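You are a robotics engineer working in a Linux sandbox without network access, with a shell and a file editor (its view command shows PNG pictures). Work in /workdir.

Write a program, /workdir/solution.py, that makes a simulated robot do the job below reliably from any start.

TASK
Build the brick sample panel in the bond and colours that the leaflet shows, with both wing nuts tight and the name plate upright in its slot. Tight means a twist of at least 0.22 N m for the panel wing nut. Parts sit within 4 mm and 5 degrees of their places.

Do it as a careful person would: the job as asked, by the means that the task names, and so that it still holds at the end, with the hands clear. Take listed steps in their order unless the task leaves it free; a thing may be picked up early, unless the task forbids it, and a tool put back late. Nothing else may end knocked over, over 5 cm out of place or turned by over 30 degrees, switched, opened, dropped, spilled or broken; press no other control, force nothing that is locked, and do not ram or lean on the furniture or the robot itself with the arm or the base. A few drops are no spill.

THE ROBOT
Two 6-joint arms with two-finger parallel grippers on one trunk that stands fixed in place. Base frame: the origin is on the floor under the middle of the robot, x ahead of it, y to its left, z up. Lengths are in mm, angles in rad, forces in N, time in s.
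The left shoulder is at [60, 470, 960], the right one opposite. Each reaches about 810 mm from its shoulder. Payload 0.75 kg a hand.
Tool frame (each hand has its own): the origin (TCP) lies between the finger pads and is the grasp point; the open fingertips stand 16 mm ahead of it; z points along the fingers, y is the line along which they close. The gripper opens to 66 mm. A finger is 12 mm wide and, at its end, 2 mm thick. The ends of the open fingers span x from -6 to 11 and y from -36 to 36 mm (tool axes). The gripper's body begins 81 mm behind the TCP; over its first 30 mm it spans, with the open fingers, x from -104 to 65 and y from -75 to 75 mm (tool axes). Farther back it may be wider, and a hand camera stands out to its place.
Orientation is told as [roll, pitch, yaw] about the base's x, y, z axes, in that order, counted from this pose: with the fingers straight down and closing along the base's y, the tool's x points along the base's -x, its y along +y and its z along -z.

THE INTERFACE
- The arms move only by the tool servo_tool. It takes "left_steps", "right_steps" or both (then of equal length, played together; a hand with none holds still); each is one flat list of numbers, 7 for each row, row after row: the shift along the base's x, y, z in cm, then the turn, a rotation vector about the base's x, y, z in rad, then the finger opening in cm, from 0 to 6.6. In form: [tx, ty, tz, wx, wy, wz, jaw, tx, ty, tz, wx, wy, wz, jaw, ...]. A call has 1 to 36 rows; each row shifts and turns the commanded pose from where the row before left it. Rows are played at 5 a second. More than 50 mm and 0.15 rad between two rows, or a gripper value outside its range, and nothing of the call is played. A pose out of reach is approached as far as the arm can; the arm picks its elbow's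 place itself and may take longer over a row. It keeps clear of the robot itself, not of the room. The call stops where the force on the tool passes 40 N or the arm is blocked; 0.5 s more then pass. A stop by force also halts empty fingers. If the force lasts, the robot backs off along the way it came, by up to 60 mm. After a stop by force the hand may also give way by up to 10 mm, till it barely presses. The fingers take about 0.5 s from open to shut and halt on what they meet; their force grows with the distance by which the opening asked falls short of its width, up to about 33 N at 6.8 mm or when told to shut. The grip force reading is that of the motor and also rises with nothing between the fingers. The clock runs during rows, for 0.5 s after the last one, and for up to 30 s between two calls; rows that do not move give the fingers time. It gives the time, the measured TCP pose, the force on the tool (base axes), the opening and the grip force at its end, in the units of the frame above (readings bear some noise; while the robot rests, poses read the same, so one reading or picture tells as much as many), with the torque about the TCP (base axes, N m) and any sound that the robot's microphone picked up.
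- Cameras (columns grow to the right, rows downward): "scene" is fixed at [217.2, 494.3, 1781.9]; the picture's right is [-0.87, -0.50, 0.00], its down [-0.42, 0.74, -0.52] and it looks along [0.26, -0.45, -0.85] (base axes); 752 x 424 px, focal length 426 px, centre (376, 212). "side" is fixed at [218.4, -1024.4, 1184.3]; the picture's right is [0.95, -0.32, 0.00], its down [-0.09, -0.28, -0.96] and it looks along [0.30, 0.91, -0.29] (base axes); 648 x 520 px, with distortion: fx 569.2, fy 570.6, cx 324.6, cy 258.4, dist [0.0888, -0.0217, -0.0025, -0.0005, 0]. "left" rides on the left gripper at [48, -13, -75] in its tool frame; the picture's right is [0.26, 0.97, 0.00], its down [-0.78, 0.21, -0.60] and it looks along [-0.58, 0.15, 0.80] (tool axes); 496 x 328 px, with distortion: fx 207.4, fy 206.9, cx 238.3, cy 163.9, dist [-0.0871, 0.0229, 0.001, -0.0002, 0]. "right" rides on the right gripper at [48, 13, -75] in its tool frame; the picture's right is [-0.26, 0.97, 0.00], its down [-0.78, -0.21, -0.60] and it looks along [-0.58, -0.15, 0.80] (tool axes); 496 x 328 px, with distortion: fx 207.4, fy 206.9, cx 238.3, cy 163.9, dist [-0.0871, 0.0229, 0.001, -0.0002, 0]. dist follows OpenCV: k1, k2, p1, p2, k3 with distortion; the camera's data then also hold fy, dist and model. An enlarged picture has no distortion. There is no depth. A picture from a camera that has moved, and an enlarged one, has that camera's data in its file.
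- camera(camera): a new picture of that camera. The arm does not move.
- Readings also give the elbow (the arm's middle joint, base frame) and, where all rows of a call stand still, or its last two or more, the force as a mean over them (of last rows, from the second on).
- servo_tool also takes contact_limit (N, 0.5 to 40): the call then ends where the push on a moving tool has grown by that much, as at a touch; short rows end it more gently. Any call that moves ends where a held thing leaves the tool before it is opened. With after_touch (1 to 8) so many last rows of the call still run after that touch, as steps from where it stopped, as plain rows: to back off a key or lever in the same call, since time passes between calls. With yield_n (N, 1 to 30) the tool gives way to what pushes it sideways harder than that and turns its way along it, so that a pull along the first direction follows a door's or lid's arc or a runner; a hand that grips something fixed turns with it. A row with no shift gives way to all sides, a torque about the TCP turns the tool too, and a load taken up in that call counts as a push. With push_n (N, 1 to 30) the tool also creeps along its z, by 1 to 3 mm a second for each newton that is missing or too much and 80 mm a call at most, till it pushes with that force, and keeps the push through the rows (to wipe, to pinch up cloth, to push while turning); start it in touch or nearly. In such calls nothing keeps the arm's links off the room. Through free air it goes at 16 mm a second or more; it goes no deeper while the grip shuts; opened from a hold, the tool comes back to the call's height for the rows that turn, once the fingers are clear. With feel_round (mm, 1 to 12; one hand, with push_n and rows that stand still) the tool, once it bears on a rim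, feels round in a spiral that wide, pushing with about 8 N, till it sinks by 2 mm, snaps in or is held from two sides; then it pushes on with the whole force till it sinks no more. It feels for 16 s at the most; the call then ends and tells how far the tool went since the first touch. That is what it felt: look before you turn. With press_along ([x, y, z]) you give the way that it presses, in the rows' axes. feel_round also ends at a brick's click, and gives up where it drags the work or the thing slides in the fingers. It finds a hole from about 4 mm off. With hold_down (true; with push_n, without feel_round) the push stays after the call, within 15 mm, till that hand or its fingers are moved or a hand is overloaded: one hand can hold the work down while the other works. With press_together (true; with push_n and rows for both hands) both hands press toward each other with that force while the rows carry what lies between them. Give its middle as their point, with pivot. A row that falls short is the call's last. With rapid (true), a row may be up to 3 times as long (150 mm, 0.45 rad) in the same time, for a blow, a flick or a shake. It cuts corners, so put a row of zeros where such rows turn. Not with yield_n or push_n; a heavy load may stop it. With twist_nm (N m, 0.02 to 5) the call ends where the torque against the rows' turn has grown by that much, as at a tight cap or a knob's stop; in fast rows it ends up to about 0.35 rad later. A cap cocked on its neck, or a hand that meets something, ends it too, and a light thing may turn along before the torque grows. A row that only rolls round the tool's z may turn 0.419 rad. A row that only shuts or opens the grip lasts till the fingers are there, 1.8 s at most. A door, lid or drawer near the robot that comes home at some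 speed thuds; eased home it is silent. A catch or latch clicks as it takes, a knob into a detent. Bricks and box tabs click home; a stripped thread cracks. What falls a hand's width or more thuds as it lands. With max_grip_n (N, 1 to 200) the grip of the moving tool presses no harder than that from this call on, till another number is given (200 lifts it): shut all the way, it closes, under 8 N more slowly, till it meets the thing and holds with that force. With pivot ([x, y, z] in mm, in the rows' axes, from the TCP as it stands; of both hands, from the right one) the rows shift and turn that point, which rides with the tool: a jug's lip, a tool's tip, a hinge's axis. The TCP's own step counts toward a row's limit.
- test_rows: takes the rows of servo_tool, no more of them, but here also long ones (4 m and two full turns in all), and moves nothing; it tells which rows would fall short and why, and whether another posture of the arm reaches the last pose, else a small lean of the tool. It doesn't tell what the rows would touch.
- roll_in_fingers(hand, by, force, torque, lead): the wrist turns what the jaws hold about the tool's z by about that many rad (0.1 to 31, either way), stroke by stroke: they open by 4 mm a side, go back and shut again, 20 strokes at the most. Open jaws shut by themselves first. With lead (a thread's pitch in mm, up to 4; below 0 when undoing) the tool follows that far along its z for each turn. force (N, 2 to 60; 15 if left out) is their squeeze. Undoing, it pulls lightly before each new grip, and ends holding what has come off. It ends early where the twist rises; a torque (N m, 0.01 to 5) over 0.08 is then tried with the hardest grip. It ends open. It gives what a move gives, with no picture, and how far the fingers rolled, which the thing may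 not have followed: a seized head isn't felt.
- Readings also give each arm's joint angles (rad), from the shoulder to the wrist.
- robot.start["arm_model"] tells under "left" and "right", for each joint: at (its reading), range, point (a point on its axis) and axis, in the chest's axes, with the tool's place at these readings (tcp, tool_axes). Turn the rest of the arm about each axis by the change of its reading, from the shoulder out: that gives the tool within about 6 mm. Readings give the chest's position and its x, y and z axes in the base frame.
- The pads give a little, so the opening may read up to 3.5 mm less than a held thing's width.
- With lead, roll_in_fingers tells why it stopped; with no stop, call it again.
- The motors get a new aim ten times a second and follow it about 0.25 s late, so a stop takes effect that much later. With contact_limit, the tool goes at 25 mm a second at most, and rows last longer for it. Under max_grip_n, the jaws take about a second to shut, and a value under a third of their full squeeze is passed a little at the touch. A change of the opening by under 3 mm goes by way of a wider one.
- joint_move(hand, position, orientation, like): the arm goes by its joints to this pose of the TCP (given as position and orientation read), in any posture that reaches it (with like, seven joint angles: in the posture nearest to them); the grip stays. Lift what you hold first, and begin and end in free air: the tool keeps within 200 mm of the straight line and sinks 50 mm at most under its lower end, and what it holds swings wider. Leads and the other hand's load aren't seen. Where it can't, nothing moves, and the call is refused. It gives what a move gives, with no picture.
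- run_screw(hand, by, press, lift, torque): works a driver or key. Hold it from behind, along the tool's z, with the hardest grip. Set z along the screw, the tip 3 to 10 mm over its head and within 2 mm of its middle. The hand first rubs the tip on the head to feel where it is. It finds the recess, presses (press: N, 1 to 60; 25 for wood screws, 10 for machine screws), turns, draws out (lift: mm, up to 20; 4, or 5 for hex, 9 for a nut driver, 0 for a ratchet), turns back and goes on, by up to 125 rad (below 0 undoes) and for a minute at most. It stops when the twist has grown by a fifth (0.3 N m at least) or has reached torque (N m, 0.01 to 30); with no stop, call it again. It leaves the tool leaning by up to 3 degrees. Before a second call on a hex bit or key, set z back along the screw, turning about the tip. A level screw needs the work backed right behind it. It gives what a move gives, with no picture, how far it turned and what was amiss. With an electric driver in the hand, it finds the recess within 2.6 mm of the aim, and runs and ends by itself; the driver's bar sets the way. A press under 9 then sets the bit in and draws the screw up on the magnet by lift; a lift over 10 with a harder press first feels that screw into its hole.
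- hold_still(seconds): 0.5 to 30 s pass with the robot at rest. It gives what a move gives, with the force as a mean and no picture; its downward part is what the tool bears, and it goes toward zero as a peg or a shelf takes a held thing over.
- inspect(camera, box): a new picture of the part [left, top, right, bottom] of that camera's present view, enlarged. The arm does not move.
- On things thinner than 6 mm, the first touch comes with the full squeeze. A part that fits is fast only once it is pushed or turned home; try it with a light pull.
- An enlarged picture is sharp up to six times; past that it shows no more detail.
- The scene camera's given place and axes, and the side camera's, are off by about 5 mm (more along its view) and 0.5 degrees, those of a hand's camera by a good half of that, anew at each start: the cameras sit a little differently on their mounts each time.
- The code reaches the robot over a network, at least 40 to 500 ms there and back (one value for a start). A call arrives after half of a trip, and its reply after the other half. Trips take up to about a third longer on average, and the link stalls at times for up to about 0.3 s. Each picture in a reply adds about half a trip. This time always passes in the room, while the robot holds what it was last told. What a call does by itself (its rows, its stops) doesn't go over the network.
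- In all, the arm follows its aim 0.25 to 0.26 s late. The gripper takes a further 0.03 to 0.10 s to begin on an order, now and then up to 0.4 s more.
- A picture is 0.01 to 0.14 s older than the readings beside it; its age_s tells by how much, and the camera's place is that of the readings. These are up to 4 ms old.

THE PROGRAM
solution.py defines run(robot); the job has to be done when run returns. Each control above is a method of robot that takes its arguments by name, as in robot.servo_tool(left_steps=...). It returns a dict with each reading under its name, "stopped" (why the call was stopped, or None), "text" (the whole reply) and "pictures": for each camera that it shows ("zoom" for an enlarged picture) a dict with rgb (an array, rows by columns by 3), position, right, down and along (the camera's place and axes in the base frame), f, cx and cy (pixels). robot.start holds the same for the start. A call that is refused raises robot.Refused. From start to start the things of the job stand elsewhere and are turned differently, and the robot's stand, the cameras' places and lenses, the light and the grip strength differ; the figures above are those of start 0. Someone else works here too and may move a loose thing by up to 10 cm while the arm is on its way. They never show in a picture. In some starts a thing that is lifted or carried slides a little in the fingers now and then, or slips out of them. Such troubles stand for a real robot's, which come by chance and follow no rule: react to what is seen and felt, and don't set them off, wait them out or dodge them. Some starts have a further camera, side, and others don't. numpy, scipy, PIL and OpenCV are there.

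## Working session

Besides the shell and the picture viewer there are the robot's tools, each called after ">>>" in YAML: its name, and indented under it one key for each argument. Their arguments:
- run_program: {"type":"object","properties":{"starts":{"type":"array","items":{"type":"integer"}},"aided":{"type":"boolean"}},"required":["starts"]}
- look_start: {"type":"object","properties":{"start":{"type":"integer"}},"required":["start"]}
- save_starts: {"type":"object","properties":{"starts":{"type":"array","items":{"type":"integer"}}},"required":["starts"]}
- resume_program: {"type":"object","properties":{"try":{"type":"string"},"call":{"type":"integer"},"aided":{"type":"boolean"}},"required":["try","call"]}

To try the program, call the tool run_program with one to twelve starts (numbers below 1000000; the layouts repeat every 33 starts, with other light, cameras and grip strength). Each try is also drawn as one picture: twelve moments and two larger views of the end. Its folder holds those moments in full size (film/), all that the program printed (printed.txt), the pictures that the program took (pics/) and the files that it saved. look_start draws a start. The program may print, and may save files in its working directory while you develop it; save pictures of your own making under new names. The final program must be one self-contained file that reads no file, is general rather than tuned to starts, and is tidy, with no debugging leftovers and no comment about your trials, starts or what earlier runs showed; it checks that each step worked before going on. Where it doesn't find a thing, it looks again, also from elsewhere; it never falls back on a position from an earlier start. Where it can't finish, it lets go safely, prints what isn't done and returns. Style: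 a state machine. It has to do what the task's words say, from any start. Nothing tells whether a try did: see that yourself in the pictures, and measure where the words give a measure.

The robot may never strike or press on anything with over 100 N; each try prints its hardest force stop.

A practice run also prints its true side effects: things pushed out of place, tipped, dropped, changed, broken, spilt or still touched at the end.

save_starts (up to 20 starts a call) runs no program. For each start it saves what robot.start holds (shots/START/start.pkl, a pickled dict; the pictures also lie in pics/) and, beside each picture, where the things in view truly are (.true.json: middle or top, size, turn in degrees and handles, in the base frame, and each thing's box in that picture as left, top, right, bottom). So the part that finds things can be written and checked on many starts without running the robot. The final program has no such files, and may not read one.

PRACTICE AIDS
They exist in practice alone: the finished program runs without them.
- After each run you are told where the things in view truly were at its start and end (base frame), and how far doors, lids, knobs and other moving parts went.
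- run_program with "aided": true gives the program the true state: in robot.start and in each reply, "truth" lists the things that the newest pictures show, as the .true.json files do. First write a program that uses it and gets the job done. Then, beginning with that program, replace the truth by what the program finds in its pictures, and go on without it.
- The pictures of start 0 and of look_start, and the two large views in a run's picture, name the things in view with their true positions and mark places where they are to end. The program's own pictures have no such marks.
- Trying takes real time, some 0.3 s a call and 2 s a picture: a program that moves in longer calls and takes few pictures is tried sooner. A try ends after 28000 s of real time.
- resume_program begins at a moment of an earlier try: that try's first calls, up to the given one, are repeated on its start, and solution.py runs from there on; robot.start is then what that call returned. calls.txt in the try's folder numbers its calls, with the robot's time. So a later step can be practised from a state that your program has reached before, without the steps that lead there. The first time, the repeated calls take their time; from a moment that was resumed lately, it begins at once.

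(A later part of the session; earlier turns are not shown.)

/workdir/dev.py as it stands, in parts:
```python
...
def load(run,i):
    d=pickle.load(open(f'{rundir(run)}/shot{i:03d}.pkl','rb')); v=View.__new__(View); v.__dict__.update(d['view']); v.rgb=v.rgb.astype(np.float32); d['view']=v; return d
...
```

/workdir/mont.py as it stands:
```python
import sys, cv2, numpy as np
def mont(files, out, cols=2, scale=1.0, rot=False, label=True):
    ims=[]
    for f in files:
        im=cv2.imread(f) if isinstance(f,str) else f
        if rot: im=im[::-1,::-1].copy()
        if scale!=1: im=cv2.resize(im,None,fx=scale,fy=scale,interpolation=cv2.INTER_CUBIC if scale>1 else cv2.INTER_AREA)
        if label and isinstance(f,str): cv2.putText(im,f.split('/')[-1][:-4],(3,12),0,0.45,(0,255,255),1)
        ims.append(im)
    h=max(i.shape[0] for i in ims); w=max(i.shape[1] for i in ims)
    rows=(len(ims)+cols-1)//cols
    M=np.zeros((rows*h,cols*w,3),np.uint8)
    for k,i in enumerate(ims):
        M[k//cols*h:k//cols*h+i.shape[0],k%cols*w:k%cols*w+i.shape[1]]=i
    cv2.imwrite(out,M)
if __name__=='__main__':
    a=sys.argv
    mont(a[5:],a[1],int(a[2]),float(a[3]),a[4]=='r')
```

```bash
cd /workdir; cat src/50_hand.py
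```

```text
# An arm with its gripper
ARM_DOUBT=DEG*np.r_[1.1,0.7,0.9,2.5,1.6,3.5,0.03,0.08,0.3,0.4,0.4,0.25,0.25,0.25]
POSTURE_DOUBT=DEG*np.array([0.07,0.09,0.11,0.2,0.2,0.25])
OPEN=66.
DROOP=np.array([0,0.0029,0.0011,0.01,0.008,0.008])
SAG=np.array([0,0.006,0.005,0.025,0.012,0.02])
STICKING=np.array([0.0021,0.002,0.0015,0.0025,0.004,0.002])
STICKING_PER_NM=np.array([0,0.0018,0.0013,0.005,0.002,0])
JOINT_MARGIN=np.array([0,0.03,0.09,0.1,0.1,0.1])
LEVERS,TURN_COSTS=np.array([700,700,500,250,280,200]),np.array([600,600,450,270,270,250])
LIMBS=np.vstack([np.linspace([1,0,0],[0,1,0],5)[2:],np.linspace([0,1,0],[0,0,1],9)[1:]])
def room_between(balls,others): return (cdist(balls[:,:3],others[:,:3])-balls[:,3:]-others[:,3]).min()

class Hand:
    """Moves are given as true tool poses; the joints' errors and their friction are allowed for here."""
    def __init__(self,world,name):
        self.world,self.name,self.side=world,name,SIDE[name]
        self.stand=Body(world,'stand',np.eye(4),doubt_of(1,0.08)); self.stand.offset=frame(p=shoulder(self.side))
        self.slot=world.reserve(np.r_[ARM_DOUBT,POSTURE_DOUBT])
        self.camera=Body(world,'camera',camera_mount(self.side),doubt_of(2.7,0.28),self)
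        self.fingers=[Body(world,'finger '+sign,np.eye(4),None,self) for sign in '-+']; self.body=Body(world,'gripper',np.eye(4),None,self)
        self.load,self.jaw,self.aim,self.seen_at=0.,OPEN,self.q,self.q
        self.lag=np.tile([0.,1.,1.,1.],(6,1)); self.lag_cov=np.tile(np.diag([0.002,0.2,0.3,0.2])**2,(6,1,1)); self.known=None
    def reading(self,key): return self.world.readings[self.name+'_'+key]
    @property
    def q(self): return np.delete(np.array(self.reading('joint angles'),float),2)
    @property
    def gap(self): return self.reading('finger_gap')
    @property
    def held(self): return next((thing for thing in self.world.things if thing.parent is self),None)
    def free(self): return self.held is None and abs(self.gap-self.jaw)<1
    def error_terms(self,q):
        """The joints' errors are offsets, give under load, play and a part that changes with the posture."""
        torque=gravity(self.side,q,self.load)
        return np.hstack([np.eye(6),np.diag(torque-[0,7.5,3.8,0,0,0])[:,1:],np.diag(np.tanh(torque/0.05))[:,3:],np.eye(6)])
    def pose_at(self,q):
        return self.stand.pose@shifted(chain(self.side,q+self.error_terms(q)@self.world.mean[self.slot])[0],-shoulder(self.side))
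    @property
    def pose(self):
        key=(self.world.readings['time'],self.load,self.world.mean[self.stand.slot.start:self.slot.stop].tobytes())
        if self.known is None or self.known[0]!=key: self.known=key,self.pose_at(self.q)
        return self.known[1]
    def jacobian(self):
        terms=self.error_terms(self.q); _,directions,points=chain(self.side,self.q+terms@self.world.mean[self.slot])
        J=self.stand.jacobian(); J[:,self.slot]=np.hstack([np.cross(points,directions),directions]).T@terms
        return J
    def drift(self):
        """Lets the part of the errors that changes with the posture fade after a move."""
        moved=np.abs(self.q-self.seen_at).max(); keep=np.exp(-moved/0.3); self.seen_at=self.q
        self.world.forget(slice(self.slot.stop-6,self.slot.stop),keep,np.sqrt(POSTURE_DOUBT**2*(1-keep**2)+(0.04*DEG)**2*(moved>0)))
    def parts(self):
        for finger,k in zip(self.fingers,(-1,1)): finger.offset=frame(p=k*self.gap/2*EY)
        points=chain(self.side,self.q)[2]
        limbs=[Body(self.world,'limb',frame(axes(b-a,np.cross(b-a,EZ)+1e-6*EY),a)) for a,b in (points[1:3],points[2:4])]
        return self.fingers+[self.body]+limbs
    def joints_for(self,T):
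        """The joint readings at which the tool is truly at T, or None if it cannot get there."""
        nominal=shifted(inverse(self.stand.pose)@T,shoulder(self.side)); exact=joint_angles(self.side,nominal)
        if np.isnan(exact).any(): return None
        q=exact-self.error_terms(exact)@self.world.mean[self.slot]; q=exact-self.error_terms(q)@self.world.mean[self.slot]
        return q if (q>JOINT_LOW).all() and (q<JOINT_HIGH).all() else None
    def filling(self,gap=None,bare=False):
        """A function from the joint readings to balls (x, y, z, radius) that fill the arm and, unless bare, what it holds."""
        held=None if bare else self.held; gap=self.gap if held is not None else self.jaw if gap is None else gap
        own=[self.body.shape.balls]+[finger.shape.balls+[0,k*gap/2,0,0] for finger,k in zip(self.fingers,(-1,1))]
        if held is not None: own.append(np.column_stack([apply(held.local,held.shape.balls[:,:3]),held.shape.balls[:,3]]))
        own=np.vstack(own); radii=np.r_[own[:,3],np.full(len(LIMBS),35)]; errors=self.error_terms(self.q)@self.world.mean[self.slot]
        def balls(q):
            T,_,points=chain(self.side,q+errors)
            return np.column_stack([np.vstack([apply(T,own[:,:3]),LIMBS@points[1:4]]),radii]).astype(np.float32)
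        return balls
    def clearance(self,gap=None,ignore=(),alone=False):
        """A function from the joint readings to the room around the arm; alone leaves out the other arm and what is held."""
        planes,balls=self.world.obstacles(self,ignore),self.filling(gap,alone); other=self.other.filling()(self.other.q)
        normals,offsets=planes[:,:,:3].transpose(1,0,2).reshape(-1,3),planes[:,:,3].T.reshape(-1,1)
        def room(q):
            own=balls(q); outside=(normals@own[:,:3].T+offsets).reshape(MOST_PLANES,-1,len(own)).max(0)
            return min((outside-own[:,3]).min(),np.inf if alone else room_between(own,other))
        return room
    def room_at(self,poses,gap,ignore=()):
        """The least room around the bare arm at these tool poses; -inf if one is not well within reach."""
        qs=[]
        for T in poses:
            q=self.joints_for(T)
            if q is None or (q<JOINT_LOW+JOINT_MARGIN).any() or (q>JOINT_HIGH-JOINT_MARGIN).any() or qs and np.abs(q-qs[-1]).max()>2: return -np.inf
            qs.append(q)
        return min(map(self.clearance(gap,ignore,True),qs))
    @property
    def other(self): return self.world.hands['right' if self.side>0 else 'left']
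    def lag_terms(self,q):
        """What makes a joint trail its aim: an offset, the arm's weight, the load and the friction."""
        own,loaded=gravity(self.side,q,0),gravity(self.side,q,self.load)
        return np.column_stack([np.ones(6),-DROOP*own,-SAG*(loaded-own),STICKING+STICKING_PER_NM*np.abs(loaded)])
    def friction(self,q):
        """How far each joint's aim must lead it: a part that holds the weight and a part for the direction."""
        terms=self.lag_terms(q)*self.lag; return terms[:,:3].sum(1),terms[:,3]
    def aims(self,qs):
        """The aims that take the joints through these readings against their friction, and the joints' last directions."""
        aims,last,direction=[],self.q,None
        for q in qs:
            hold,stick=self.friction(q)
            if direction is None: direction=np.clip((self.aim-last-hold)/stick,-0.5,0.5)
            moving=np.abs(q-last)>0.0012; direction=np.where(moving,np.sign(q-last),direction)
            if not aims: aims.append(last+hold+0.8*direction*stick)
            last=np.where(moving,q,last); aims.append(last+hold+direction*stick)
        return aims,direction
    def rows(self,aims,jaws):
        rows,A=[],chain(self.side,self.aim)[0]
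        for aim,jaw in zip(aims,jaws):
            B=chain(self.side,aim)[0]; d=difference(A,B); count=int(max(1,np.ceil(norm(d[:3])/49.5),np.ceil(norm(d[3:])/0.149))); A=B
            rows+=[[float(v) for v in np.r_[d[:3]/10/count,d[3:]/count,np.clip(jaw,0,OPEN)/10]]]*count
        return rows
    def send(self,aims,jaws,**options):
        """Plays aims; returns why the robot stopped or fell short, or None."""
        rows=self.rows(aims,jaws); self.aim,self.jaw=aims[-1],jaws[-1]
        for first in range(0,len(rows),36):
            reply=self.world.call('servo_tool',**{self.name+'_steps':sum(rows[first:first+36],[])},**options)
            why=reply['stopped'] or next((key for key in reply if 'out of reach' in key),None)
            if why:
                self.aim=self.q; return why
        return None
    def play(self,qs,jaw=None,touch=False,**options):
        """Takes the joints through these readings; unless the tool is to touch something, the result teaches the friction."""
        start=self.q; aims,direction=self.aims(qs); jaws=np.broadcast_to(self.jaw if jaw is None else jaw,len(qs))
        why=self.send(aims,np.r_[self.jaw if np.ndim(jaw) else jaws[0],jaws],**options)
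        dbg.played(self,start,qs,direction,touch,why)
        if not why and not touch: self.learn_friction(start,direction)
        return why
    def learn_friction(self,start,direction):
        terms=self.lag_terms(self.q); terms[:,3]*=direction; miss=self.aim-self.q-(terms*self.lag).sum(1)
        self.lag_cov+=np.diag([0.0004+0.001*min(1,np.abs(self.q-start).max()),0.005,0.01,0.01])**2
        for j in np.nonzero(np.abs(direction)==1)[0]:
            if abs(self.q[j]-start[j])>0.001 or miss[j]*direction[j]>0:
                P=self.lag_cov[j]; gain=P@terms[j]/(terms[j]@P@terms[j]+0.002**2)
                self.lag[j]+=gain*np.clip(miss[j],-0.012,0.012); self.lag_cov[j]=P-np.outer(gain,terms[j]@P)
    def path(self,poses,step=30,turn=0.12):
        """Joint readings along straight lines through these poses."""
        qs,A=[self.q],self.pose
        for B in poses:
            for T in between(A,B,step,turn):
                q=self.joints_for(T)
                if q is None or np.abs(q-qs[-1]).max()>1.5: raise Trouble(f'the {self.name} hand cannot reach a pose')
                qs+=list(np.linspace(qs[-1],q,int(np.abs(q-qs[-1]).max()/0.2)+2)[1:])
            A=B
        return qs[1:]
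    def move(self,*poses,step=30,turn=0.12,**options): return self.play(self.path(poses,step,turn),**options)
    def sweep(self,corners,step):
        """Rows along straight lines in joint space, with a soft start and end."""
        marks=[0.]
        for a,b in zip(corners,corners[1:]):
            shift,turn=2*norm(difference(chain(self.side,0.75*a+0.25*b)[0],chain(self.side,0.25*a+0.75*b)[0]).reshape(2,3))
            marks.append(marks[-1]+max(np.abs(b-a).max()/0.17,shift/step,turn/0.135,1e-3))
        t=np.cumsum(np.r_[0.5,np.ones(int(marks[-1])),0.5]); t*=marks[-1]/t[-1]
        return list(np.column_stack([np.interp(t,marks,angles) for angles in np.array(corners).T]))
    def waypoints(self,start,goal):
        """Postures along the direct way, with the tool raised, drawn back or moved toward its home."""
        random=np.random.default_rng(1)
        while True:
            T=self.pose_at(start+(goal-start)*np.clip(random.uniform(-0.6,1.6),0,1)); size=25+330*random.random()**2
            shift=random.uniform([-0.9,-0.6,-0.2],[0.3,0.6,1])*size+random.choice([0,0,random.random()])*(home(self)-T)[:3,3]
            yield self.joints_for(shifted(T,shift) if random.random()<0.85 else back(T,size))
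    def route(self,goal,gap=None,ignore=()):
        """The corners of a short clear way to these joint readings, or None. Near its ends it may be as tight as they are."""
        room=self.clearance(gap,ignore); ends=[(chain(self.side,q)[0][:3,3],room(q)) for q in (self.q,goal)]
        def spare(q): return room(q)-min(22,*(tight-2+0.15*norm(chain(self.side,q)[0][:3,3]-tip) for tip,tight in ends))
        def clear(a,b):
            t,length=0.,np.abs(b-a)@LEVERS
            while t<length:
                left=spare(a+(b-a)*t/length); t+=max(left,0)+12
                if left<0: return False
            return True
        if clear(self.q,goal): return [self.q,goal]
        nodes=np.array([self.q,goal]+[q for q in itertools.islice(self.waypoints(self.q,goal),220) if q is not None and spare(q)>0])
        costs,checked=cdist(nodes*TURN_COSTS,nodes*TURN_COSTS)+60,set()
        for _ in range(500):
            before,way=dijkstra(costs,indices=1,return_predecessors=True)[1],[0]
            if before[0]<0: break
            while way[-1]!=1: way.append(before[way[-1]])
            for leg in zip(way,way[1:]):
                if leg not in checked and not clear(*nodes[list(leg)]):
                    costs[leg]=costs[leg[::-1]]=0; break
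                checked.add(leg)
            else: return list(nodes[way])
        return None
    def travel(self,T,jaw=None,step=45,ignore=()):
        goal=self.joints_for(T); corners=None if goal is None else self.route(goal,jaw,ignore)
        if corners is None: raise Trouble(f'the {self.name} hand finds no clear way')
        why=self.play(self.sweep(corners,step),jaw)
        if why: raise Trouble(why)
    def settle(self,target,points=((0,0,0),),tolerance=1.,tries=4):
        """Corrects the tool till these points of its frame lie within tolerance of where the target pose has them."""
        for _ in range(tries):
            if (np.abs(apply(self.pose,points)-apply(target,points))<=tolerance).all(): return True
            self.move(target)
        return (np.abs(apply(self.pose,points)-apply(target,points))<=tolerance).all()
    def grip(self,jaw,rows=1,**options): return self.send([self.aim]*rows,[jaw]*rows,**options)
    def rest(self):
        """Puts the aims where they press on nothing."""
        return self.send([self.q+self.friction(self.q)[0]],[self.jaw])
    def take_over(self):
        """Makes the robot's commanded pose known, by a joint move to where the tool is."""
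        self.aim=self.q; T=chain(self.side,self.aim)[0]; angles=Rotation.from_matrix(T[:3,:3]@DOWN).as_euler('xyz')
        self.world.call('joint_move',hand=self.name,position=T[:3,3].tolist(),orientation=angles.tolist(),like=self.reading('joint angles'))
```

```bash
cd /workdir; cat src/60_moves.py src/70_slips.py src/72_rails.py
```

```text
# Poses and looks that the skills share
def pointing(azimuth,lean,roll=0.):
    """The tool's axes when it leans from straight down toward an azimuth; without roll it closes level, its camera below."""
    return rz(azimuth)@ry(-lean)@DOWN@rz(roll)
def tool_with(R,local,point):
    """The tool pose with axes R that has this point of the tool's frame at a point of the base frame."""
    return frame(R,point-R@np.array(local,float))
def back(T,distance): return T@frame(p=-distance*EZ)
FINGERTIP=np.array([(TIP_X0+TIP_X1)/2,0,TIP_Z])
def shows(hand,T,points):
    """How badly a shut hand at tool pose T sees these points: the share that is hidden or near the picture's rim."""
    lens,eye=hand.world.lenses[hand.name],T@hand.camera.local
    around=(np.reshape(points,(-1,1,3))+np.vstack([10*np.eye(3),-10*np.eye(3)])).reshape(-1,3); rays=around-eye[:3,3]
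    scene=[(finger.shape,T) for finger in hand.fingers]+[(body.shape,body.pose) for body in hand.world.things]
    hidden=cast(scene,eye[:3,3],rays)[0]<1-40/norm(rays)
    return np.mean(hidden|~lens.inside(lens.project(eye,around),20))
def viewpoint(hand,points,wish,keep_off):
    """A clear tool pose with the camera near the place wish and with a free view of these points."""
    random,options,rated,room=np.random.default_rng(2),[],[],hand.clearance(0)
    for _ in range(600):
        eye=wish+random.normal(0,random.uniform(5,60),3); sight=unit(np.reshape(points,(-1,3)).mean(0)-eye)
        R=pointing(np.arctan2(sight[1],sight[0])+random.normal(0,0.5),np.arccos(-sight[2])+random.normal(0,0.5),random.normal(0,0.5)+random.choice([0,1.57,-1.57]))
        T=tool_with(R,hand.camera.local[:3,3],eye)
        q=hand.joints_for(T) if (R@hand.camera.local[:3,2])@sight>0.8 else None
        if q is not None: options.append((norm(eye-wish)/50+0.5*np.abs(q-hand.q).max()+2*max(0,0.35-q[4]),len(options),T,q))
    for cost,_,T,q in sorted(options):
        if rated and cost>min(rated)[0]: break
        cost+=6*shows(hand,T,points)
        if (not rated or cost<min(rated)[0]) and room(q)>25 and not in_the_way(hand,keep_off,q): rated.append((cost,len(rated),T))
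    if not rated: raise Trouble(f'the {hand.name} hand finds no place to look from')
    return min(rated)[2]
MASS={'full':0.42,'half':0.21,'rail':0.25,'plate':0.03,'nut':0.03}
def middle_of(thing): return apply(thing.pose,(thing.shape.low+thing.shape.high)/2)
def home(hand): return frame(pointing(-0.5*hand.side,0.3,-hand.side*np.pi/2+0.5*hand.side),[330,350*hand.side,1030])
def in_the_way(hand,postures,q=None):
    own=hand.filling()(hand.q if q is None else q)
    return any(room_between(own,balls)<30 for balls in postures)
def room_needed(hand,poses): return [hand.filling()(q) for q in map(hand.joints_for,poses) if q is not None]
def make_room(hand,poses):
    """Sends the other hand home if it is near these poses."""
    if in_the_way(hand.other,room_needed(hand,poses)): hand.other.travel(home(hand.other))
def watch(hand,points,wish,keep_off):
    """Brings a hand's camera near the place wish, with a free view of these points, unless it is as good as there."""
    if norm(hand.camera.pose[:3,3]-wish)>100 or hand.jaw or shows(hand,hand.pose,points)>0.15 or in_the_way(hand,keep_off):
        hand.travel(viewpoint(hand,points,wish,keep_off),0)
def take(hand,thing,axis,doubt):
    """Notes that a thing rides with the hand, squared up by the pads that close along this axis of the thing."""
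    local=inverse(hand.pose)@thing.pose; normal=local[:3,axis]*np.sign(local[1,axis])
    touch=FINGERTIP-8*EZ; local=turned(local,rotation(unit(np.cross(normal,EY))*np.arccos(min(1,normal[1]))),touch)
    local[1,3]-=apply(local,(thing.shape.low+thing.shape.high)/2)[1]
    thing.put(hand.pose@local,doubt,hand); hand.load=MASS[thing.kind.split()[0]]
def let_go(hand,pose,doubt,parent=None):
    hand.held.put(pose,doubt,parent); hand.load=0.
def pick(hand,thing,grip,jaw,width,doubt):
    """Grips a thing across its x axis, with the tool at the pose grip of the thing's frame."""
    world=hand.world; make_room(hand,[thing.pose@grip,back(thing.pose@grip,80)])
    hand.travel(back(thing.pose@grip,75),jaw); world.look(hand.name); dbg.true(thing,'seen')
    hand.move(back(thing.pose@grip,33),step=25); world.look(hand.name)
    hand.settle(back(thing.pose@grip,33),tolerance=1.2); dbg.state(hand,'above')
    hand.move(thing.pose@grip,step=15); hand.settle(thing.pose@grip,tolerance=1.5,tries=1); dbg.say('miss',difference(thing.pose@grip,hand.pose)[:3])
    hand.grip(0); dbg.state(hand,'shut')
    if abs(hand.gap+1-width)>3: raise Trouble(f'the {thing.kind} is not between the fingers')
    take(hand,thing,0,doubt)
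# Laying a slip. The panel is too far away to set one down upright: it lands leaning, with its near lower edge
# against the near lip, and the near finger then stands it up.
SLIP_DEPTH,SLIP_JAW,RAISING_JAW,HOVER=15.,34.,28.,66.
def top_grip(height,depth,tilt,camera_side,along=0.):
    """The tool's pose in a thing's frame when it closes across the thing from above, tilted along it."""
    return tool_with(rx(tilt)@rz(-camera_side*np.pi/2)@DOWN,FINGERTIP,np.array([0,along,height-depth]))
def leaning(seat,lean,x,y=0.,z=0.):
    """A slip's pose when it leans toward the robot and has its near lower edge at x, y, z from its seat."""
    return seat@frame(ry(-lean),(x,y,z))@frame(p=SLIP_THICK/2*EX)
def raising(seat,grip,lean,more):
    """Tool poses and openings with which the near fingertip stands a leaning slip up, while the tool leans more."""
    corner=np.array([TIP_X0 if grip[2,0]>0 else TIP_X1,0,TIP_Z]); _,y,z=apply(grip,corner); poses=[]
    parts=np.array([0,0.1,0.25,0.45,0.65,0.85,1]); jaws=np.interp(parts,[0,0.45],[SLIP_THICK+1,RAISING_JAW])
    for part,jaw in zip(parts,jaws):
        R=(leaning(seat,lean+more*part,0)@grip)[:3,:3]; height=z+(SLIP_HEIGHT-12-z)*part
        point=apply(leaning(seat,lean*(1-part)+2*DEG*part,-10.5),[-SLIP_THICK/2,y,height])
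        poses.append(tool_with(R,corner-np.sign(grip[0,1])*jaw/2*EY,point))
    return poses,jaws
def way_to_lay(hand,seat,grip):
    """The least lean at which a slip in this grip can be landed, the lean for coming in, and the tool's further lean."""
    def clear(lean,heights): return hand.room_at([leaning(seat,lean,-9,0,z)@grip for z in heights],SLIP_THICK+4)>5
    def stands(lean,more):
        steps,_=raising(seat,grip,lean,more)
        return hand.room_at([steps[3],steps[-1],back(steps[-1],35)],SLIP_JAW)>4
    for lean in np.arange(12,47,2)*DEG:
        if clear(lean,(0,20)):
            high=next((lean+extra for extra in np.arange(0,25,3)*DEG if clear(lean+extra,[HOVER]) and clear(lean+extra/2,[HOVER*0.65])),None)
            more=next((more for more in np.arange(0,17,4)*DEG if stands(lean,more)),None)
            if high is not None and more is not None: return lean,high,more
    return None
def grips_to_lay(hand,seat):
    """Grips in which a slip can be laid on its seat, the best first."""
    rated=[]
    for tilt,camera_side in itertools.product(np.arange(0,51,10)*DEG,(1,-1)):
        grip=top_grip(SLIP_HEIGHT,SLIP_DEPTH,-hand.side*tilt,-hand.side*camera_side); way=way_to_lay(hand,seat,grip)
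        if way: rated.append((np.dot(way,[1,0.2,0.2])+0.12*tilt-2*DEG*camera_side,len(rated),grip))
    return [grip for _,_,grip in sorted(rated)]
def lay(hand,seat,toward,aside):
    """Lays the held slip: it comes down aside by so much from its seat and then slides along toward +y or -y."""
    world,slip=hand.world,hand.held
    def grip(): return inverse(slip.local)
    def at(x,y,z): return leaning(seat(),np.interp(z,[20,HOVER],[lean,high]),x,toward*y,z)@grip()
    def look():
        world.look(hand.other.name,middle,1.2*FULL); world.look(hand.name)
    def edge(tag): dbg.true(slip,tag); dbg.say('edge',apply(inverse(seat())@slip.pose,[[-10,slip.shape.low[1],0],[-10,slip.shape.high[1],0]]))
    lean,high,more=way_to_lay(hand,seat(),grip()); dbg.say('lean',lean/DEG,high/DEG,more/DEG)
    middle=apply(seat(),[-15,0,40])
    watch(hand.other,middle+[[0,y,z] for y in (slip.shape.low[1],0,slip.shape.high[1]) for z in (0,60)],middle+[-190,-170*hand.side,150],room_needed(hand,[at(-6,0,z) for z in (0,72,140)]))
    hand.travel(at(-8,-aside,HOVER+4)); look(); edge('hover')
    hand.settle(at(-8,-aside,HOVER),tolerance=1.2,tries=2)
    hand.move(at(-8,-aside,20),at(-8,-aside,9),step=15,touch=True); look(); edge('low'); dbg.state(hand)
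    why=hand.move(at(-8,1,5),at(-8,2,0),at(-9,2,-3),at(-12,2,-4),step=4,touch=True); dbg.state(hand,why)
    look(); edge('landed')
    steps,jaws=raising(seat(),grip(),lean,more); let_go(hand,seat(),doubt_of((2,1.5,1),(0.3,6,0.4)),world.base)
    hand.play([hand.joints_for(T) for T in steps],jaws,touch=True); dbg.say('miss',difference(steps[-1],hand.pose)[:3]); dbg.snap(world,hand.other.name,middle,FULL); dbg.true(slip,'raised')
    hand.move(back(hand.pose,35),step=15,jaw=SLIP_JAW); look(); dbg.true(slip,'stood'); dbg.say('rel',difference(seat(),slip.pose)*[1,1,1,57,57,57],slip.match)
# Threading a rail. The left hand lifts it from the table, the right one takes it over from the front, with
# a level tool, sets one hole after the other on its rod and lets it down.
RAIL_HEIGHT,RAIL_JAW=WEB+2*LIP,40.
HOLES=np.array([[0,ROD_Y,LIP],[0,-ROD_Y,LIP]])
def rail_grips(hand,along):
    for tilt,camera_side in itertools.product(np.array([30,40,45,20,10])*DEG,(1,-1)):
        yield top_grip(RAIL_HEIGHT,RAIL_HEIGHT-1-5.4*np.sin(tilt),-hand.side*tilt,-hand.side*camera_side,along*hand.side)
def front_grip(azimuth,roll):
    return tool_with(pointing(azimuth,np.pi/2,roll),FINGERTIP,np.array([RAIL_WIDTH/2+2,2,RAIL_HEIGHT/2]))
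def over_rods(base,offsets):
    """A rail's pose when its left and right holes lie at these offsets from the rods' tips."""
    left,right=np.array([[0,ROD_Y,ROD_TOP],[0,-ROD_Y,ROD_TOP]])+offsets; y=unit(left-right)
    return base.pose@tool_with(axes(EZ-y*y[2],y),HOLES[0],left)
def hole_offsets(base,rail): return apply(inverse(base.pose)@rail.pose,HOLES)-[[0,ROD_Y,ROD_TOP],[0,-ROD_Y,ROD_TOP]]
def hand_over(giver,rail,grip):
    """The other hand takes a held rail in this grip."""
    world,taker=giver.world,giver.other; spot=place(480,-20,960)
    giver.travel(spot@inverse(rail.local)); taker.travel(back(rail.pose@grip,70),RAIL_JAW)
    world.look(giver.name); world.look(taker.name); world.look('scene',middle_of(rail),RAIL_LENGTH); dbg.true(rail,'shown'); dbg.say('local',rail.local)
    taker.move(back(rail.pose@grip,40)); world.look(taker.name); taker.settle(back(rail.pose@grip,40),tolerance=1.2); dbg.mark(world,'before taking')
    taker.move(rail.pose@grip,step=15); taker.settle(rail.pose@grip,tolerance=1.5,tries=2); dbg.say('miss',difference(rail.pose@grip,taker.pose)); world.look(giver.name)
    taker.grip(0); dbg.state(taker,'shut')
    if abs(taker.gap+1-RAIL_HEIGHT)>3: raise Trouble('the rail is not between the fingers')
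    take(taker,rail,2,doubt_of((1.5,1.5,0.3),(1,2,1.5))); giver.load=0.
    giver.grip(RAIL_JAW+6); giver.move(back(giver.pose,60),step=20); world.look(giver.name); world.look(taker.name); dbg.true(rail,'taken'); dbg.state(taker)
```

```bash
cd /workdir; cat dev.py lib.py off.py; cat solution.py
```

```text
import lib,pickle,time,glob,json,os,traceback
from lib import *
np.set_printoptions(precision=2,suppress=True,linewidth=220)
def f1(a,n=1): return '['+' '.join(f'{v:.{n}f}' for v in np.ravel(a))+']'
class Log:
    def __init__(s,n=0,pics=True): s.f=open('log.txt','w'); s.n=n; s.k=0; s.rec=[]; s.truth=None; s.t=0; s.pics=pics; s.t0=time.time(); s.pic=None; s.w=None
    def say(s,*a): print(f'#{s.n} {s.t:.0f}s',*[f1(x) if isinstance(x,np.ndarray) else round(x,2) if isinstance(x,float) else x for x in a],file=s.f,flush=True)
    def called(s,w,c,a,r):
        s.n+=1; s.t=r.get('time',s.t); s.w=w
        if r.get('truth'): s.truth=r['truth']
        for p in r.get('pictures',{}).values(): s.pic=p
        extra=[l for l in r['text'].split('\n') if not l.startswith(('time','left_','right_','chest','pictures','truth','left joints','right joints','taken','stops so')) and 'an f, cx' not in l]
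        if extra: s.say('TEXT',str(extra)[:260])
    def keep(s,w,name,view,tag=''):
        d=dict(view=view.__dict__|{'rgb':view.rgb.astype(np.uint8)},cam=name,tag=tag,eye=w.cameras[name].pose,scene=[(b.kind,b.pose) for b in w.bodies()],truth=s.truth,
            r={a:b for a,b in w.readings.items() if a not in('pictures','text','arm_model','truth')},n=s.n,load={h:w.hands[h].load for h in SIDE})
        pickle.dump(d,open(f'shot{s.k:03d}.pkl','wb')); s.k+=1; return s.k-1
    def learnt(s,w,name,view,start,quality,n,size):
        k=s.keep(w,name,view); now=w.mean; B=[w.hands[h] for h in SIDE if h==name]+[t for t in w.things if t.parent in w.hands.values()]
        after=[b.pose for b in B]; w.mean=start; before=[b.pose for b in B]; w.mean=now
        s.say('look',k,name,f'q{quality:.2f} n{n} x{size:.1f}',*[f"{getattr(b,'kind','hand')}{f1(difference(a,c)[:3])}{f1(difference(a,c)[3:]/DEG)}"+(f' m{b.match:.2f}' if getattr(b,'match',None) is not None else '') for b,a,c in zip(B,before,after)])
    def played(s,h,start,qs,direction,touch,why):
        s.rec.append(dict(h=h.name,start=start,goal=qs[-1],q=h.q,aim=h.aim,d=direction,touch=touch,why=why,load=h.load,n=len(qs),F=h.reading('force'),M=h.reading('wrist_torque'),lag=h.lag.copy()))
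    def snap(s,w,name,at=None,span=None,tag=''): s.say('snap',s.keep(w,name,w.picture(name,None if at is None else np.array(at,float),span),tag),name,tag)
    def state(s,h,tag=''): s.say(tag,h.name,h.pose[:3,3],'q',f1(h.q,2),'F',f1(h.reading('force')),'M',f1(h.reading('wrist_torque'),2),'gap',h.gap,h.reading('gripper_force'))
    def true(s,thing,tag=''):
        c=apply(thing.pose,(thing.shape.low+thing.shape.high)/2); name={'full':'brick slip','half':'half brick slip','rail':'joint rail','plate':'name plate','nut':'panel wing nut'}[thing.kind.split()[0]]
        t=min([t for t in s.truth or [] if t['name']==name],key=lambda t:norm(t['centre']-c),default=None)
        s.say(tag,thing.kind,'est',c,f'yaw {yaw_of(thing.pose)/DEG:.1f} tilt {tilt_of(thing.pose)/DEG:.1f}',*(('| true',f1(t['centre'],0),wrap(t['yaw']+90,180),t['tilt']) if t and norm(t['centre']-c)<120 else ()))
    def mark(s,obj,tag=''):
        w=getattr(obj,'world',obj); keep=w.robot,w.readings; w.robot=None; w.readings={a:b for a,b in w.readings.items() if a!='pictures'}
        pickle.dump(obj,open(f'state{s.n:04d}.pkl','wb')); w.robot,w.readings=keep; s.say('MARK',tag,f'real {time.time()-s.t0:.0f}s')
    def close(s): pickle.dump(s.rec,open('rec.pkl','wb'))
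def restore(robot,run,n):
    obj=pickle.load(open(glob.glob(f'/workdir/runs/{run}*/state{n:04d}.pkl')[0],'rb')); w=getattr(obj,'world',obj); w.robot=robot
    if 'left_position' in robot.start: w.readings=robot.start
    dbg.to.n=n; return obj
def session(robot,f):
    dbg.to=Log(); dbg.to.truth=robot.start.get('truth')
    try: f(robot)
    except Exception: dbg.say(traceback.format_exc()[-900:]); dbg.to.w and dbg.mark(dbg.to.w,'crash')
    finally: dbg.close()
def populate(w,truth,doubt=1.0):
    pl=[t for t in truth if t['name']=='name plate'][0]['centre']; B=place(pl[0]-20,pl[1]-335,740)
    w.base=w.add('base',B,lying(0.3,0.03)); w.add('surroundings',np.eye(4),None,w.base); rank={}
    for t in sorted(truth,key=lambda t:t['centre'][0]):
        T=place(*t['centre'][:2],740,np.radians(t['yaw']+90)); left=t['centre'][1]>0; d=lying(0.4*doubt,0.35*doubt)
        if t['name']=='brick slip':
            k=rank[left]=rank.get(left,-1)+1; w.add('full '+(['buff','brown','brown'],['brown','red','brown'])[left][k],T,d)
        if t['name']=='half brick slip': w.add('half '+('red' if left else 'buff'),T,d)
        if t['name']=='joint rail': w.add('rail',T,d)
        if t['name']=='name plate': w.add('holder',T,d); w.add('plate',shifted(T,5*EZ),d)
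        if t['name']=='panel wing nut': w.add('nut',T,d)
def begin(robot):
    w=World(robot); populate(w,robot.start['truth'])
    for h in w.hands.values(): w.learn(h.name,w.lenses[h.name],h.fingers)
    for n in w.lenses: w.learn(n,w.lenses[n])
    for h in w.hands.values(): h.take_over()
    return w,w.hands['left'],w.hands['right']
def last(k=-1): return sorted(glob.glob('/workdir/runs/*'))[k]
def rundir(run): return last() if run=='-' else glob.glob(f'/workdir/runs/{run}*')[0]
def load(run,i):
    d=pickle.load(open(f'{rundir(run)}/shot{i:03d}.pkl','rb')); v=View.__new__(View); v.__dict__.update(d['view']); v.rgb=v.rgb.astype(np.float32); d['view']=v; return d
def draw(view,eye,scene,scale=1.5,edges=True,gain=1,black=False):
    im=cv2.resize(np.clip(view.rgb[:,:,::-1]*gain,0,255).astype(np.uint8),None,fx=scale,fy=scale,interpolation=cv2.INTER_CUBIC if scale>1 else cv2.INTER_AREA)
    if edges:
        p=Pieces(view,eye,scene,range(len(scene)))
        if len(p):
            for n,h,k in zip(p.middle,p.half,matches(*p.steps(4,3))):
                a,b=[tuple((((view.pixel(n+s*h*0.6)+0.5)*scale-0.5)*16).astype(int)) for s in (-1,1)]
                cv2.line(im,a,b,(0,255,0) if k>0.25 else (255,0,255),1,cv2.LINE_AA,4)
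    if black:
        px=np.mgrid[2:view.size[0]:6,2:view.size[1]:6].reshape(2,-1).T; k=cast(scene,eye[:3,3],view.rays(eye,px))[1]
        for kind,col in (('black',(0,128,255)),('paper',(255,128,0))):
            for q in px[k==PAINT[kind]]: cv2.circle(im,tuple((q*scale).astype(int)),1,col,-1)
    return im
class Fake:
    """offline robot that only has a start"""
    def __init__(s,n): s.start=pickle.load(open(f'/workdir/shots/{n}/start.pkl','rb')); s.truth=[]; seen=set(); [ (s.truth.append(t),seen.add(str(t['centre']))) for f in sorted(glob.glob(f'/workdir/shots/{n}/pics/*.true.json')) for t in json.load(open(f))['things'] if str(t['centre']) not in seen]

def offline(quiet=False):
    """no robot: the joints go where they are told, and what is believed is true"""
    class Off(Log):
        def __init__(s): s.n=0; s.t=0; s.truth=None; s.rec=[]; s.w=None; s.looks=0
        def say(s,*a):
            if not quiet: print(f'{s.t:.0f}s',*[f1(x) if isinstance(x,np.ndarray) else round(x,2) if isinstance(x,float) else x for x in a])
        def mark(s,*a): pass
        def snap(s,*a,**k): pass
        def true(s,*a): pass
        def state(s,*a): pass
        def close(s): pass
    dbg.to=Off()
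    def send(h,aims,jaws,**o):
        r=h.world.readings=dict(h.world.readings); dbg.to.t+=0.7+0.2*len(h.rows(aims,jaws)); r['time']+=1; h.aim,h.jaw=aims[-1],jaws[-1]; gap=h.jaw; dbg.to.w=h.world
        for t in h.world.things:
            if t.kind.split()[0] in MASS:
                T=inverse(t.pose)@h.pose; line=apply(T,FINGERTIP-4*EZ+np.arange(-35,35,0.25)[:,None]*EY)
                inside=((line>t.shape.low)&(line<t.shape.high)).all(1)
                if inside[130:150].any(): gap=max(gap,min(inside.sum()/4,16.2 if t.kind=='nut' else 99))
        r[h.name+'_finger_gap']=gap
    def play(h,qs,jaw=None,touch=False,**o):
        aims=list(qs); h.aim=h.q; h.world.readings=dict(h.world.readings); h.world.readings[h.name+'_joint angles']=np.insert(qs[-1],2,0)
        return send(h,aims,np.broadcast_to(h.jaw if jaw is None else jaw,len(qs)))
    def learn(w,*a,**k):
        dbg.to.looks+=1
        for t in w.things: t.match=0.7
        return 0.7
    Hand.send,Hand.play,Hand.take_over,World.learn,World.picture=send,play,lambda h:None,learn,lambda *a,**k:None
def fake_world(n):
    r=Fake(n); w=World(r); populate(w,r.truth); return w,w.hands['left'],w.hands['right']
"""development loader: all parts of src in one namespace, with the logging hooks"""
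import glob as _g
class _Quiet:
    def __getattr__(self,k): return lambda *a,**k: None
class _Dbg:
    to=_Quiet()
    def __getattr__(self,k): return getattr(self.to,k)
dbg=_Dbg()
for _f in sorted(_g.glob('/workdir/src/*.py')): exec(compile(open(_f).read(),_f,'exec'),globals())
"""runs solution.test offline: off.py start"""
import sys,re
from dev import *
offline(); src=open('solution.py').read()
src=re.sub(r"    def rep\(tag\):\n.*\n.*\n","    def rep(tag): dbg.say(tag); return -8,0\n",src); g={}; exec(src,g); r=Fake(int(sys.argv[1])); r.start=dict(r.start,truth=r.truth)
if 'restore(' in src: r.start={}
g['test'](r)
import sys; sys.path.insert(0,'/workdir')
from dev import *
def run(robot): session(robot,test)
def test(robot):
    w=restore(robot,'013',74); L,R=w.hands['left'],w.hands['right']; h=R
    for a in (L,R): a.lag=np.tile([0.,1.,1.,1.],(6,1)); a.lag_cov=np.tile(np.diag([0.002,0.2,0.3,0.2])**2,(6,1,1))
    nut=h.held; p=nut.pose; let_go(h,p,doubt_of(1,(1,1,10)),w.base); h.rest(); h.grip(40); h.move(back(h.pose,35))
    def rep(tag):
        nut.loosen(doubt_of((0.1,0.1,1),(0.1,0.1,1))); dbg.snap(w,'right',nut.pose[:3,3]+12*EZ,70,tag); dbg.say(tag,[(t['centre'],t['yaw'],t['tilt']) for t in dbg.truth if 'nut' in t['name']]); dbg.state(h)
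    rep('released')
    d=p[:3,3]-shoulder(h.side); az=np.arctan2(d[1],d[0]); lean=30*DEG; foot=apply(w.base.pose,[0,-ROD_Y,0]); z=p[2,3]
    def at(roll,up=0): return back(tool_with(pointing(az,lean,roll),TIP_Z*EZ,np.r_[foot[:2],z]+rz(az)@[2.5,1,19.5]),up)
    q=h.joints_for(at(0)); dbg.say(q,h.joints_for(at(0.3)))
    for stroke in range(4):
        t=[t for t in dbg.truth if 'nut' in t['name']][0]; z=t['centre'][2]-11.5; wing=t['yaw']*DEG
        roll=wrap(az-wing,np.pi); rolls=[r for r in roll+np.pi*np.arange(-2,3) if h.joints_for(at(r)) is not None]
        roll=min(rolls,key=lambda r:h.joints_for(at(r))[5]); dbg.say('roll',roll,h.joints_for(at(roll)))
        q=h.joints_for(at(roll,22)); h.play(list(np.linspace(h.q,q,int(np.abs(q-h.q).max()/0.14)+2)[1:]),31.5); h.settle(at(roll,22),tries=2); w.look('right'); h.move(at(roll),step=8); h.settle(at(roll),tries=2); h.rest()
        dbg.say('miss',difference(at(roll),h.pose)[:3]); rep('in'); a0=h.aim.copy(); q0=h.q
        for part in range(2):
            aim=h.aim.copy(); span=(2.9-a0[5])/2; h.send([aim+[0,0,0,0,0,span*k/20] for k in range(1,21)],[31.5]*20); dbg.say('rolled',span/DEG,(h.q-q0)*1000); rep('spun')
        h.move(back(h.pose,22)); rep('out')
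```

```bash
cd /workdir; python3 -c "
import pickle
s=pickle.load(open('shots/0/start.pkl','rb'))
m=s['arm_model']['right']
print(m.keys() if hasattr(m,'keys') else type(m))
for j in m['joints']: print(j)
"; grep -v look runs/035*/log.txt | cut -c1-200 | head -50; cat lg; cat show.py; cat runs/030*/solution.py; cat runs/034*/solution.py
```

```text
dict_keys(['at', 'range', 'point', 'axis', 'slides', 'tcp', 'tool_axes'])
#78 121s snap 0 right released
#78 121s released [([620.0, -218.0, 1024.0], 158.0, 0)]
#78 121s  right [588.8 -204.7 1059.8] q [0.67 0.56 0.96 -0.71 1.26 1.20] F [7.5 5.8 1.3] M [0.14 -0.04 0.06] gap 39.9 0.1
#78 121s [0.4 0.6 0.9 0.0 1.2 0.0] [0.4 0.6 0.9 0.0 1.2 0.3]
#78 121s roll 3.95 [0.4 0.6 0.9 0.0 1.2 -2.3]
#83 132s miss [0.8 0.4 1.1]
#84 132s snap 2 right in
#84 132s in [([620.0, -218.0, 1024.0], 158.0, 0)]
#84 132s  right [615.2 -219.2 1046.9] q [0.41 0.57 0.88 0.02 1.17 -2.29] F [1.4 0.2 0.0] M [0.04 -0.03 0.02] gap 31.7 0.1
#85 137s rolled 148.71 [-20.0 0.0 -4.0 -5.0 14.0 2581.0]
#86 137s snap 3 right spun
#86 137s spun [([620.0, -218.0, 1024.0], 128.0, 0)]
#86 137s  right [618.9 -232.3 1047.1] q [0.39 0.57 0.88 0.02 1.19 0.29] F [-3.0 -3.3 -1.4] M [-0.10 -0.11 0.03] gap 31.4 0.1
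#87 142s rolled 148.71 [1.0 0.0 -2.0 2.0 9.0 5192.0]
#88 142s snap 4 right spun
#88 142s spun [([620.0, -219.0, 1024.0], 94.0, 0)]
#88 142s  right [613.7 -219.2 1046.8] q [0.41 0.57 0.88 0.03 1.18 2.90] F [2.6 1.4 2.1] M [-0.04 0.10 0.02] gap 32.0 0.2
#90 144s snap 5 right out
#90 144s out [([620.0, -219.0, 1024.0], 94.0, 0)]
#90 144s  right [603.3 -223.9 1065.3] q [0.41 0.52 0.89 0.03 1.21 2.90] F [7.4 3.7 1.7] M [0.06 -0.06 0.01] gap 31.9 0.0
#90 144s roll 5.07 [0.4 0.6 0.9 0.0 1.2 -1.2]
#94 154s miss [-1.8 -0.6 -1.3]
#95 154s snap 7 right in
#95 154s in [([620.0, -219.0, 1024.0], 94.0, 0)]
#95 154s  right [612.6 -220.2 1044.6] q [0.41 0.57 0.88 0.03 1.19 -1.17] F [-2.4 -1.0 -1.3] M [0.08 -0.08 0.04] gap 31.9 0.1
#96 160s rolled 116.67 [-14.0 0.0 -1.0 -2.0 -2.0 2025.0]
#97 160s snap 8 right spun
#97 160s spun [([620.0, -218.0, 1024.0], 57.0, 0)]
#97 160s  right [616.8 -228.4 1045.2] q [0.40 0.57 0.88 0.03 1.19 0.85] F [-0.8 -2.3 -2.4] M [-0.05 -0.12 0.01] gap 32.3 0.6
#98 165s rolled 116.67 [-18.0 0.0 4.0 -7.0 -6.0 4065.0]
#99 165s snap 9 right spun
#99 165s spun [([620.0, -218.0, 1024.0], 122.0, 0)]
#99 165s  right [618.1 -231.4 1043.6] q [0.40 0.57 0.89 0.02 1.18 2.89] F [1.3 -2.0 -0.2] M [-0.04 0.14 -0.01] gap 31.4 0.1
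#101 166s snap 10 right out
#101 166s out [([620.0, -218.0, 1024.0], 122.0, 0)]
#101 166s  right [608.0 -235.1 1063.5] q [0.40 0.52 0.89 0.02 1.22 2.90] F [7.4 3.2 2.0] M [0.00 -0.13 0.01] gap 31.9 0.1
#101 166s roll 4.58 [0.4 0.6 0.9 0.0 1.2 -1.7]
#108 181s miss [0.1 0.0 -0.1]
#109 181s snap 12 right in
#109 181s in [([620.0, -218.0, 1024.0], 122.0, 0)]
#109 181s  right [614.5 -219.6 1045.8] q [0.41 0.57 0.88 0.02 1.18 -1.67] F [-3.7 -1.3 -1.4] M [0.10 -0.13 0.01] gap 31.9 0.0
#110 186s rolled 130.75 [-10.0 0.0 0.0 0.0 -1.0 2272.0]
#111 186s snap 13 right spun
#111 186s spun [([620.0, -218.0, 1024.0], 61.0, 0)]
#111 186s  right [617.2 -225.3 1045.9] q [0.41 0.57 0.88 0.02 1.18 0.61] F [-0.7 -2.1 -0.3] M [0.01 -0.18 0.08] gap 32.2 0.2
#112 192s rolled 130.75 [-61.0 0.0 16.0 -21.0 -7.0 4566.0]
#113 192s snap 14 right spun
#113 192s spun [([620.0, -218.0, 1024.0], 129.0, 0)]
#113 192s  right [629.2 -258.1 1040.2] q [0.35 0.57 0.89 0.00 1.18 2.90] F [1.0 -6.8 -1.8] M [-0.18 0.05 -0.04] gap 31.1 0.1
#115 193s snap 15 right out
#!/bin/bash
d=$(ls -d /workdir/runs/* | tail -${2:-1} | head -1); echo $d; grep -vE "${1:-^$}" $d/log.txt | cut -c1-${3:-210}
"""show.py run idx cols scale [flags: e edges, b black, g gain, f flip hand pictures] [out]"""
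import sys
from dev import *
from mont import mont
a=sys.argv; fl=a[5] if len(a)>5 else ''
idx=range(len(glob.glob(rundir(a[1])+'/shot*.pkl'))) if a[2]=='all' else eval(a[2]); ims=[]
for i in idx:
    c=load(a[1],i); v=c['view']; im=draw(v,c['eye'],[(shape_of(k),T) for k,T in c['scene']],float(a[4])*(1 if c['cam'] in SIDE else 496/v.size[0]),'e' in fl,min(2.5,130/v.rgb.mean()) if 'g' in fl else 1,'b' in fl)
    if c['cam'] in SIDE and c['eye'][2,1]>0.3: im=im[::-1,::-1].copy()
    cv2.putText(im,f"{i} {c['cam']} {c['tag']}",(3,14),0,0.5,(0,255,255),1); ims.append(im[:int(340*float(a[4]))] if 0 else im)
mont(ims,a[6] if len(a)>6 else 'v/a.png',int(a[3]))
import sys; sys.path.insert(0,'/workdir')
from dev import *
def run(robot): session(robot,test)
def test(robot):
    w=restore(robot,'029',103); L,R=w.hands['left'],w.hands['right']; rail=R.held; free=rail.local
    at=lambda o:over_rods(w.base,np.array(o,float))@inverse(free)
    z=-(ROD_TOP-CHANNEL_FLOOR-SLIP_HEIGHT)+40; seat=w.base.pose@place(0,0,CHANNEL_FLOOR+SLIP_HEIGHT-LIP); mid=seat[:3,3]
    R.move(at([[0,0,z],[0,0,z]]),step=12,touch=True); dbg.state(R)
    watch(L,apply(seat,[[0,200,0],[0,0,0],[0,100,60]]),mid+[-170,260,90],room_needed(R,[R.pose,back(R.pose,60)]))
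    w.look('left'); dbg.true(rail); dbg.say('holes',hole_offsets(w.base,rail)); dbg.mark(w,'low')
    R.send([R.aim]*4,[22,32,42,52]); p=R.pose; let_go(R,seat,doubt_of((1,1,3),(1,2,0.2)),w.base); dbg.snap(w,'left'); dbg.true(rail)
    R.move(shifted(back(p,28),-10*EZ),shifted(back(p,50),-10*EZ),step=7,touch=True)
    w.look('left'); w.look('right'); dbg.true(rail); dbg.say(rail.local,rail.match); dbg.mark(w,'done')
    # next course
    seat=lambda:w.base.pose@place(0,ROD_Y-4-HALF/2,CHANNEL_FLOOR+63); h=L
    slip=min([t for t in w.things if t.kind=='half red'],key=lambda t:t.pose[0,3])
    grip=[g for g in grips_to_lay(h,seat()) if h.room_at([slip.pose@g,back(slip.pose@g,75)],SLIP_JAW,[slip])>2][0]; dbg.say('grip z',grip[:3,2],grip[:3,0])
    pick(h,slip,grip,SLIP_JAW,SLIP_THICK,doubt_of((0.3,1,1),(1,0.7,0.7)))
    h.move(shifted(h.pose,75*EZ),step=20); lay(h,seat,1,4); dbg.mark(w,'laid')
    seat=lambda:w.base.pose@place(0,ROD_Y-4-HALF-FULL/2,CHANNEL_FLOOR+63); h=R
    slip=[t for t in w.things if t.kind=='full buff'][0]
    grip=[g for g in grips_to_lay(h,seat()) if h.room_at([slip.pose@g,back(slip.pose@g,75)],SLIP_JAW,[slip])>2][0]; dbg.say('grip z',grip[:3,2],grip[:3,0])
    pick(h,slip,grip,SLIP_JAW,SLIP_THICK,doubt_of((0.3,1,1),(1,0.7,0.7)))
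    h.move(shifted(h.pose,75*EZ),step=20); lay(h,seat,1,6); dbg.mark(w,'laid')
import sys; sys.path.insert(0,'/workdir')
from dev import *
def run(robot): session(robot,test)
def test(robot):
    w=restore(robot,'030',134); L,R=w.hands['left'],w.hands['right']; h=L
    seat=w.base.pose@place(0,ROD_Y-4-HALF/2,CHANNEL_FLOOR+63); slip=[t for t in w.things if t.kind=='half red' and t.parent is w.base][0]
    w.things.remove(slip); grip=grips_to_lay(h,seat)[0]; lean,high,more=way_to_lay(h,seat,grip); w.things.append(slip); middle=apply(seat,[-15,0,40])
    def rep(tag):
        w.picture('right',middle,150); t=[t for t in dbg.truth if t['name']=='half brick slip' and abs(t['centre'][0]-660)<40 and t['centre'][2]>800][0]; a=t['tilt']*DEG; piv=t["centre"][0]-670-10*np.cos(a)+28.5*np.sin(a)
        P=leaning(seat,a,piv,t['centre'][1]-seat[1,3]); dbg.say(tag,f'tilt {t["tilt"]} piv {piv:.1f} z {t["centre"][2]-817-10*np.sin(a)-28.5*np.cos(a):.1f} y {t["centre"][1]} gap {h.gap} tip',apply(inverse(P)@h.pose,FINGERTIP-np.sign(grip[0,1])*h.gap/2*EY),'F',f1(h.reading('force'),0)); return piv,a
    def play(poses,jaws): h.play([h.joints_for(T) for T in poses],np.array(jaws,float),touch=True)
    piv,a=rep('start')
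    for name,pull in (('A',-12),('B',-12),('B',-10),('A',-10),('C',-12),('C',-10),('B',-12),('B',-10)):
        sg=np.sign(grip[0,1]); Rl=(leaning(seat,lean+more,0)@grip)[:3,:3]; deep=leaning(seat,lean+4*DEG,piv)@grip@frame(p=7*EZ)
        far=tool_with(Rl,FINGERTIP+sg*21*EY,apply(leaning(seat,a,piv),[17,0,50]))
        h.move(back(far,25),jaw=42,step=15); h.settle(back(far,25),tolerance=1.5,tries=1); h.move(far,step=10); play(between(far,deep,4,1),np.linspace(40,24,len(between(far,deep,4,1)))); piv,a=rep('  tipped')
        h.move(back(deep,7),step=4,touch=True); h.grip(0); piv,a=rep('  regripped')
        if h.gap<15: return
        if a>1: return
        slip.put(leaning(seat,a,piv),doubt_of((1,1,1),(0.5,1,0.5)),w.base); take(h,slip,0,doubt_of((0.3,1,1.5),(1,0.7,0.7))); g=inverse(slip.local)
        at=lambda x,y,z:leaning(seat,lean,x,y,z)@inverse(slip.local)
        h.move(at(-7,-3,12)); w.look('right',middle,200); w.look('left'); h.move(at(-8,-3,9),touch=True); g=inverse(slip.local)
        h.move(at(-8,1,5),at(-8,2,0),at(-9,2,-3),at(pull,2,-4),step=4,touch=True); rep(f'{name} {pull} landed')
        steps,jaws=raising(seat,g,lean,more); let_go(h,seat,doubt_of((2,1.5,1),(0.3,6,0.4)),w.base)
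        if name=='A': play(steps,jaws)
        if name=='B':
            p=h.pose; ahead=p[:3,1]*np.sign(p[0,1]); play([p,p,shifted(p,2*ahead),shifted(p,2*ahead)],[0,24,24,24]); rep('  open'); play(steps[2:],[29]*5)
        if name=='C':
            h.rest(); rep('  rest'); h.grip(24,2); rep('  open'); play(steps[2:],[29]*5)
        rep('  raised'); h.move(back(h.pose,25),step=15,jaw=SLIP_JAW); piv,a=rep('  ==> ')
        if a>0.5: returnTraceback (most recent call last):
  File "<string>", line 6, in <module>
    for j in m['joints']: print(j)
             ~^^^^^^^^^^
KeyError: 'joints'
```

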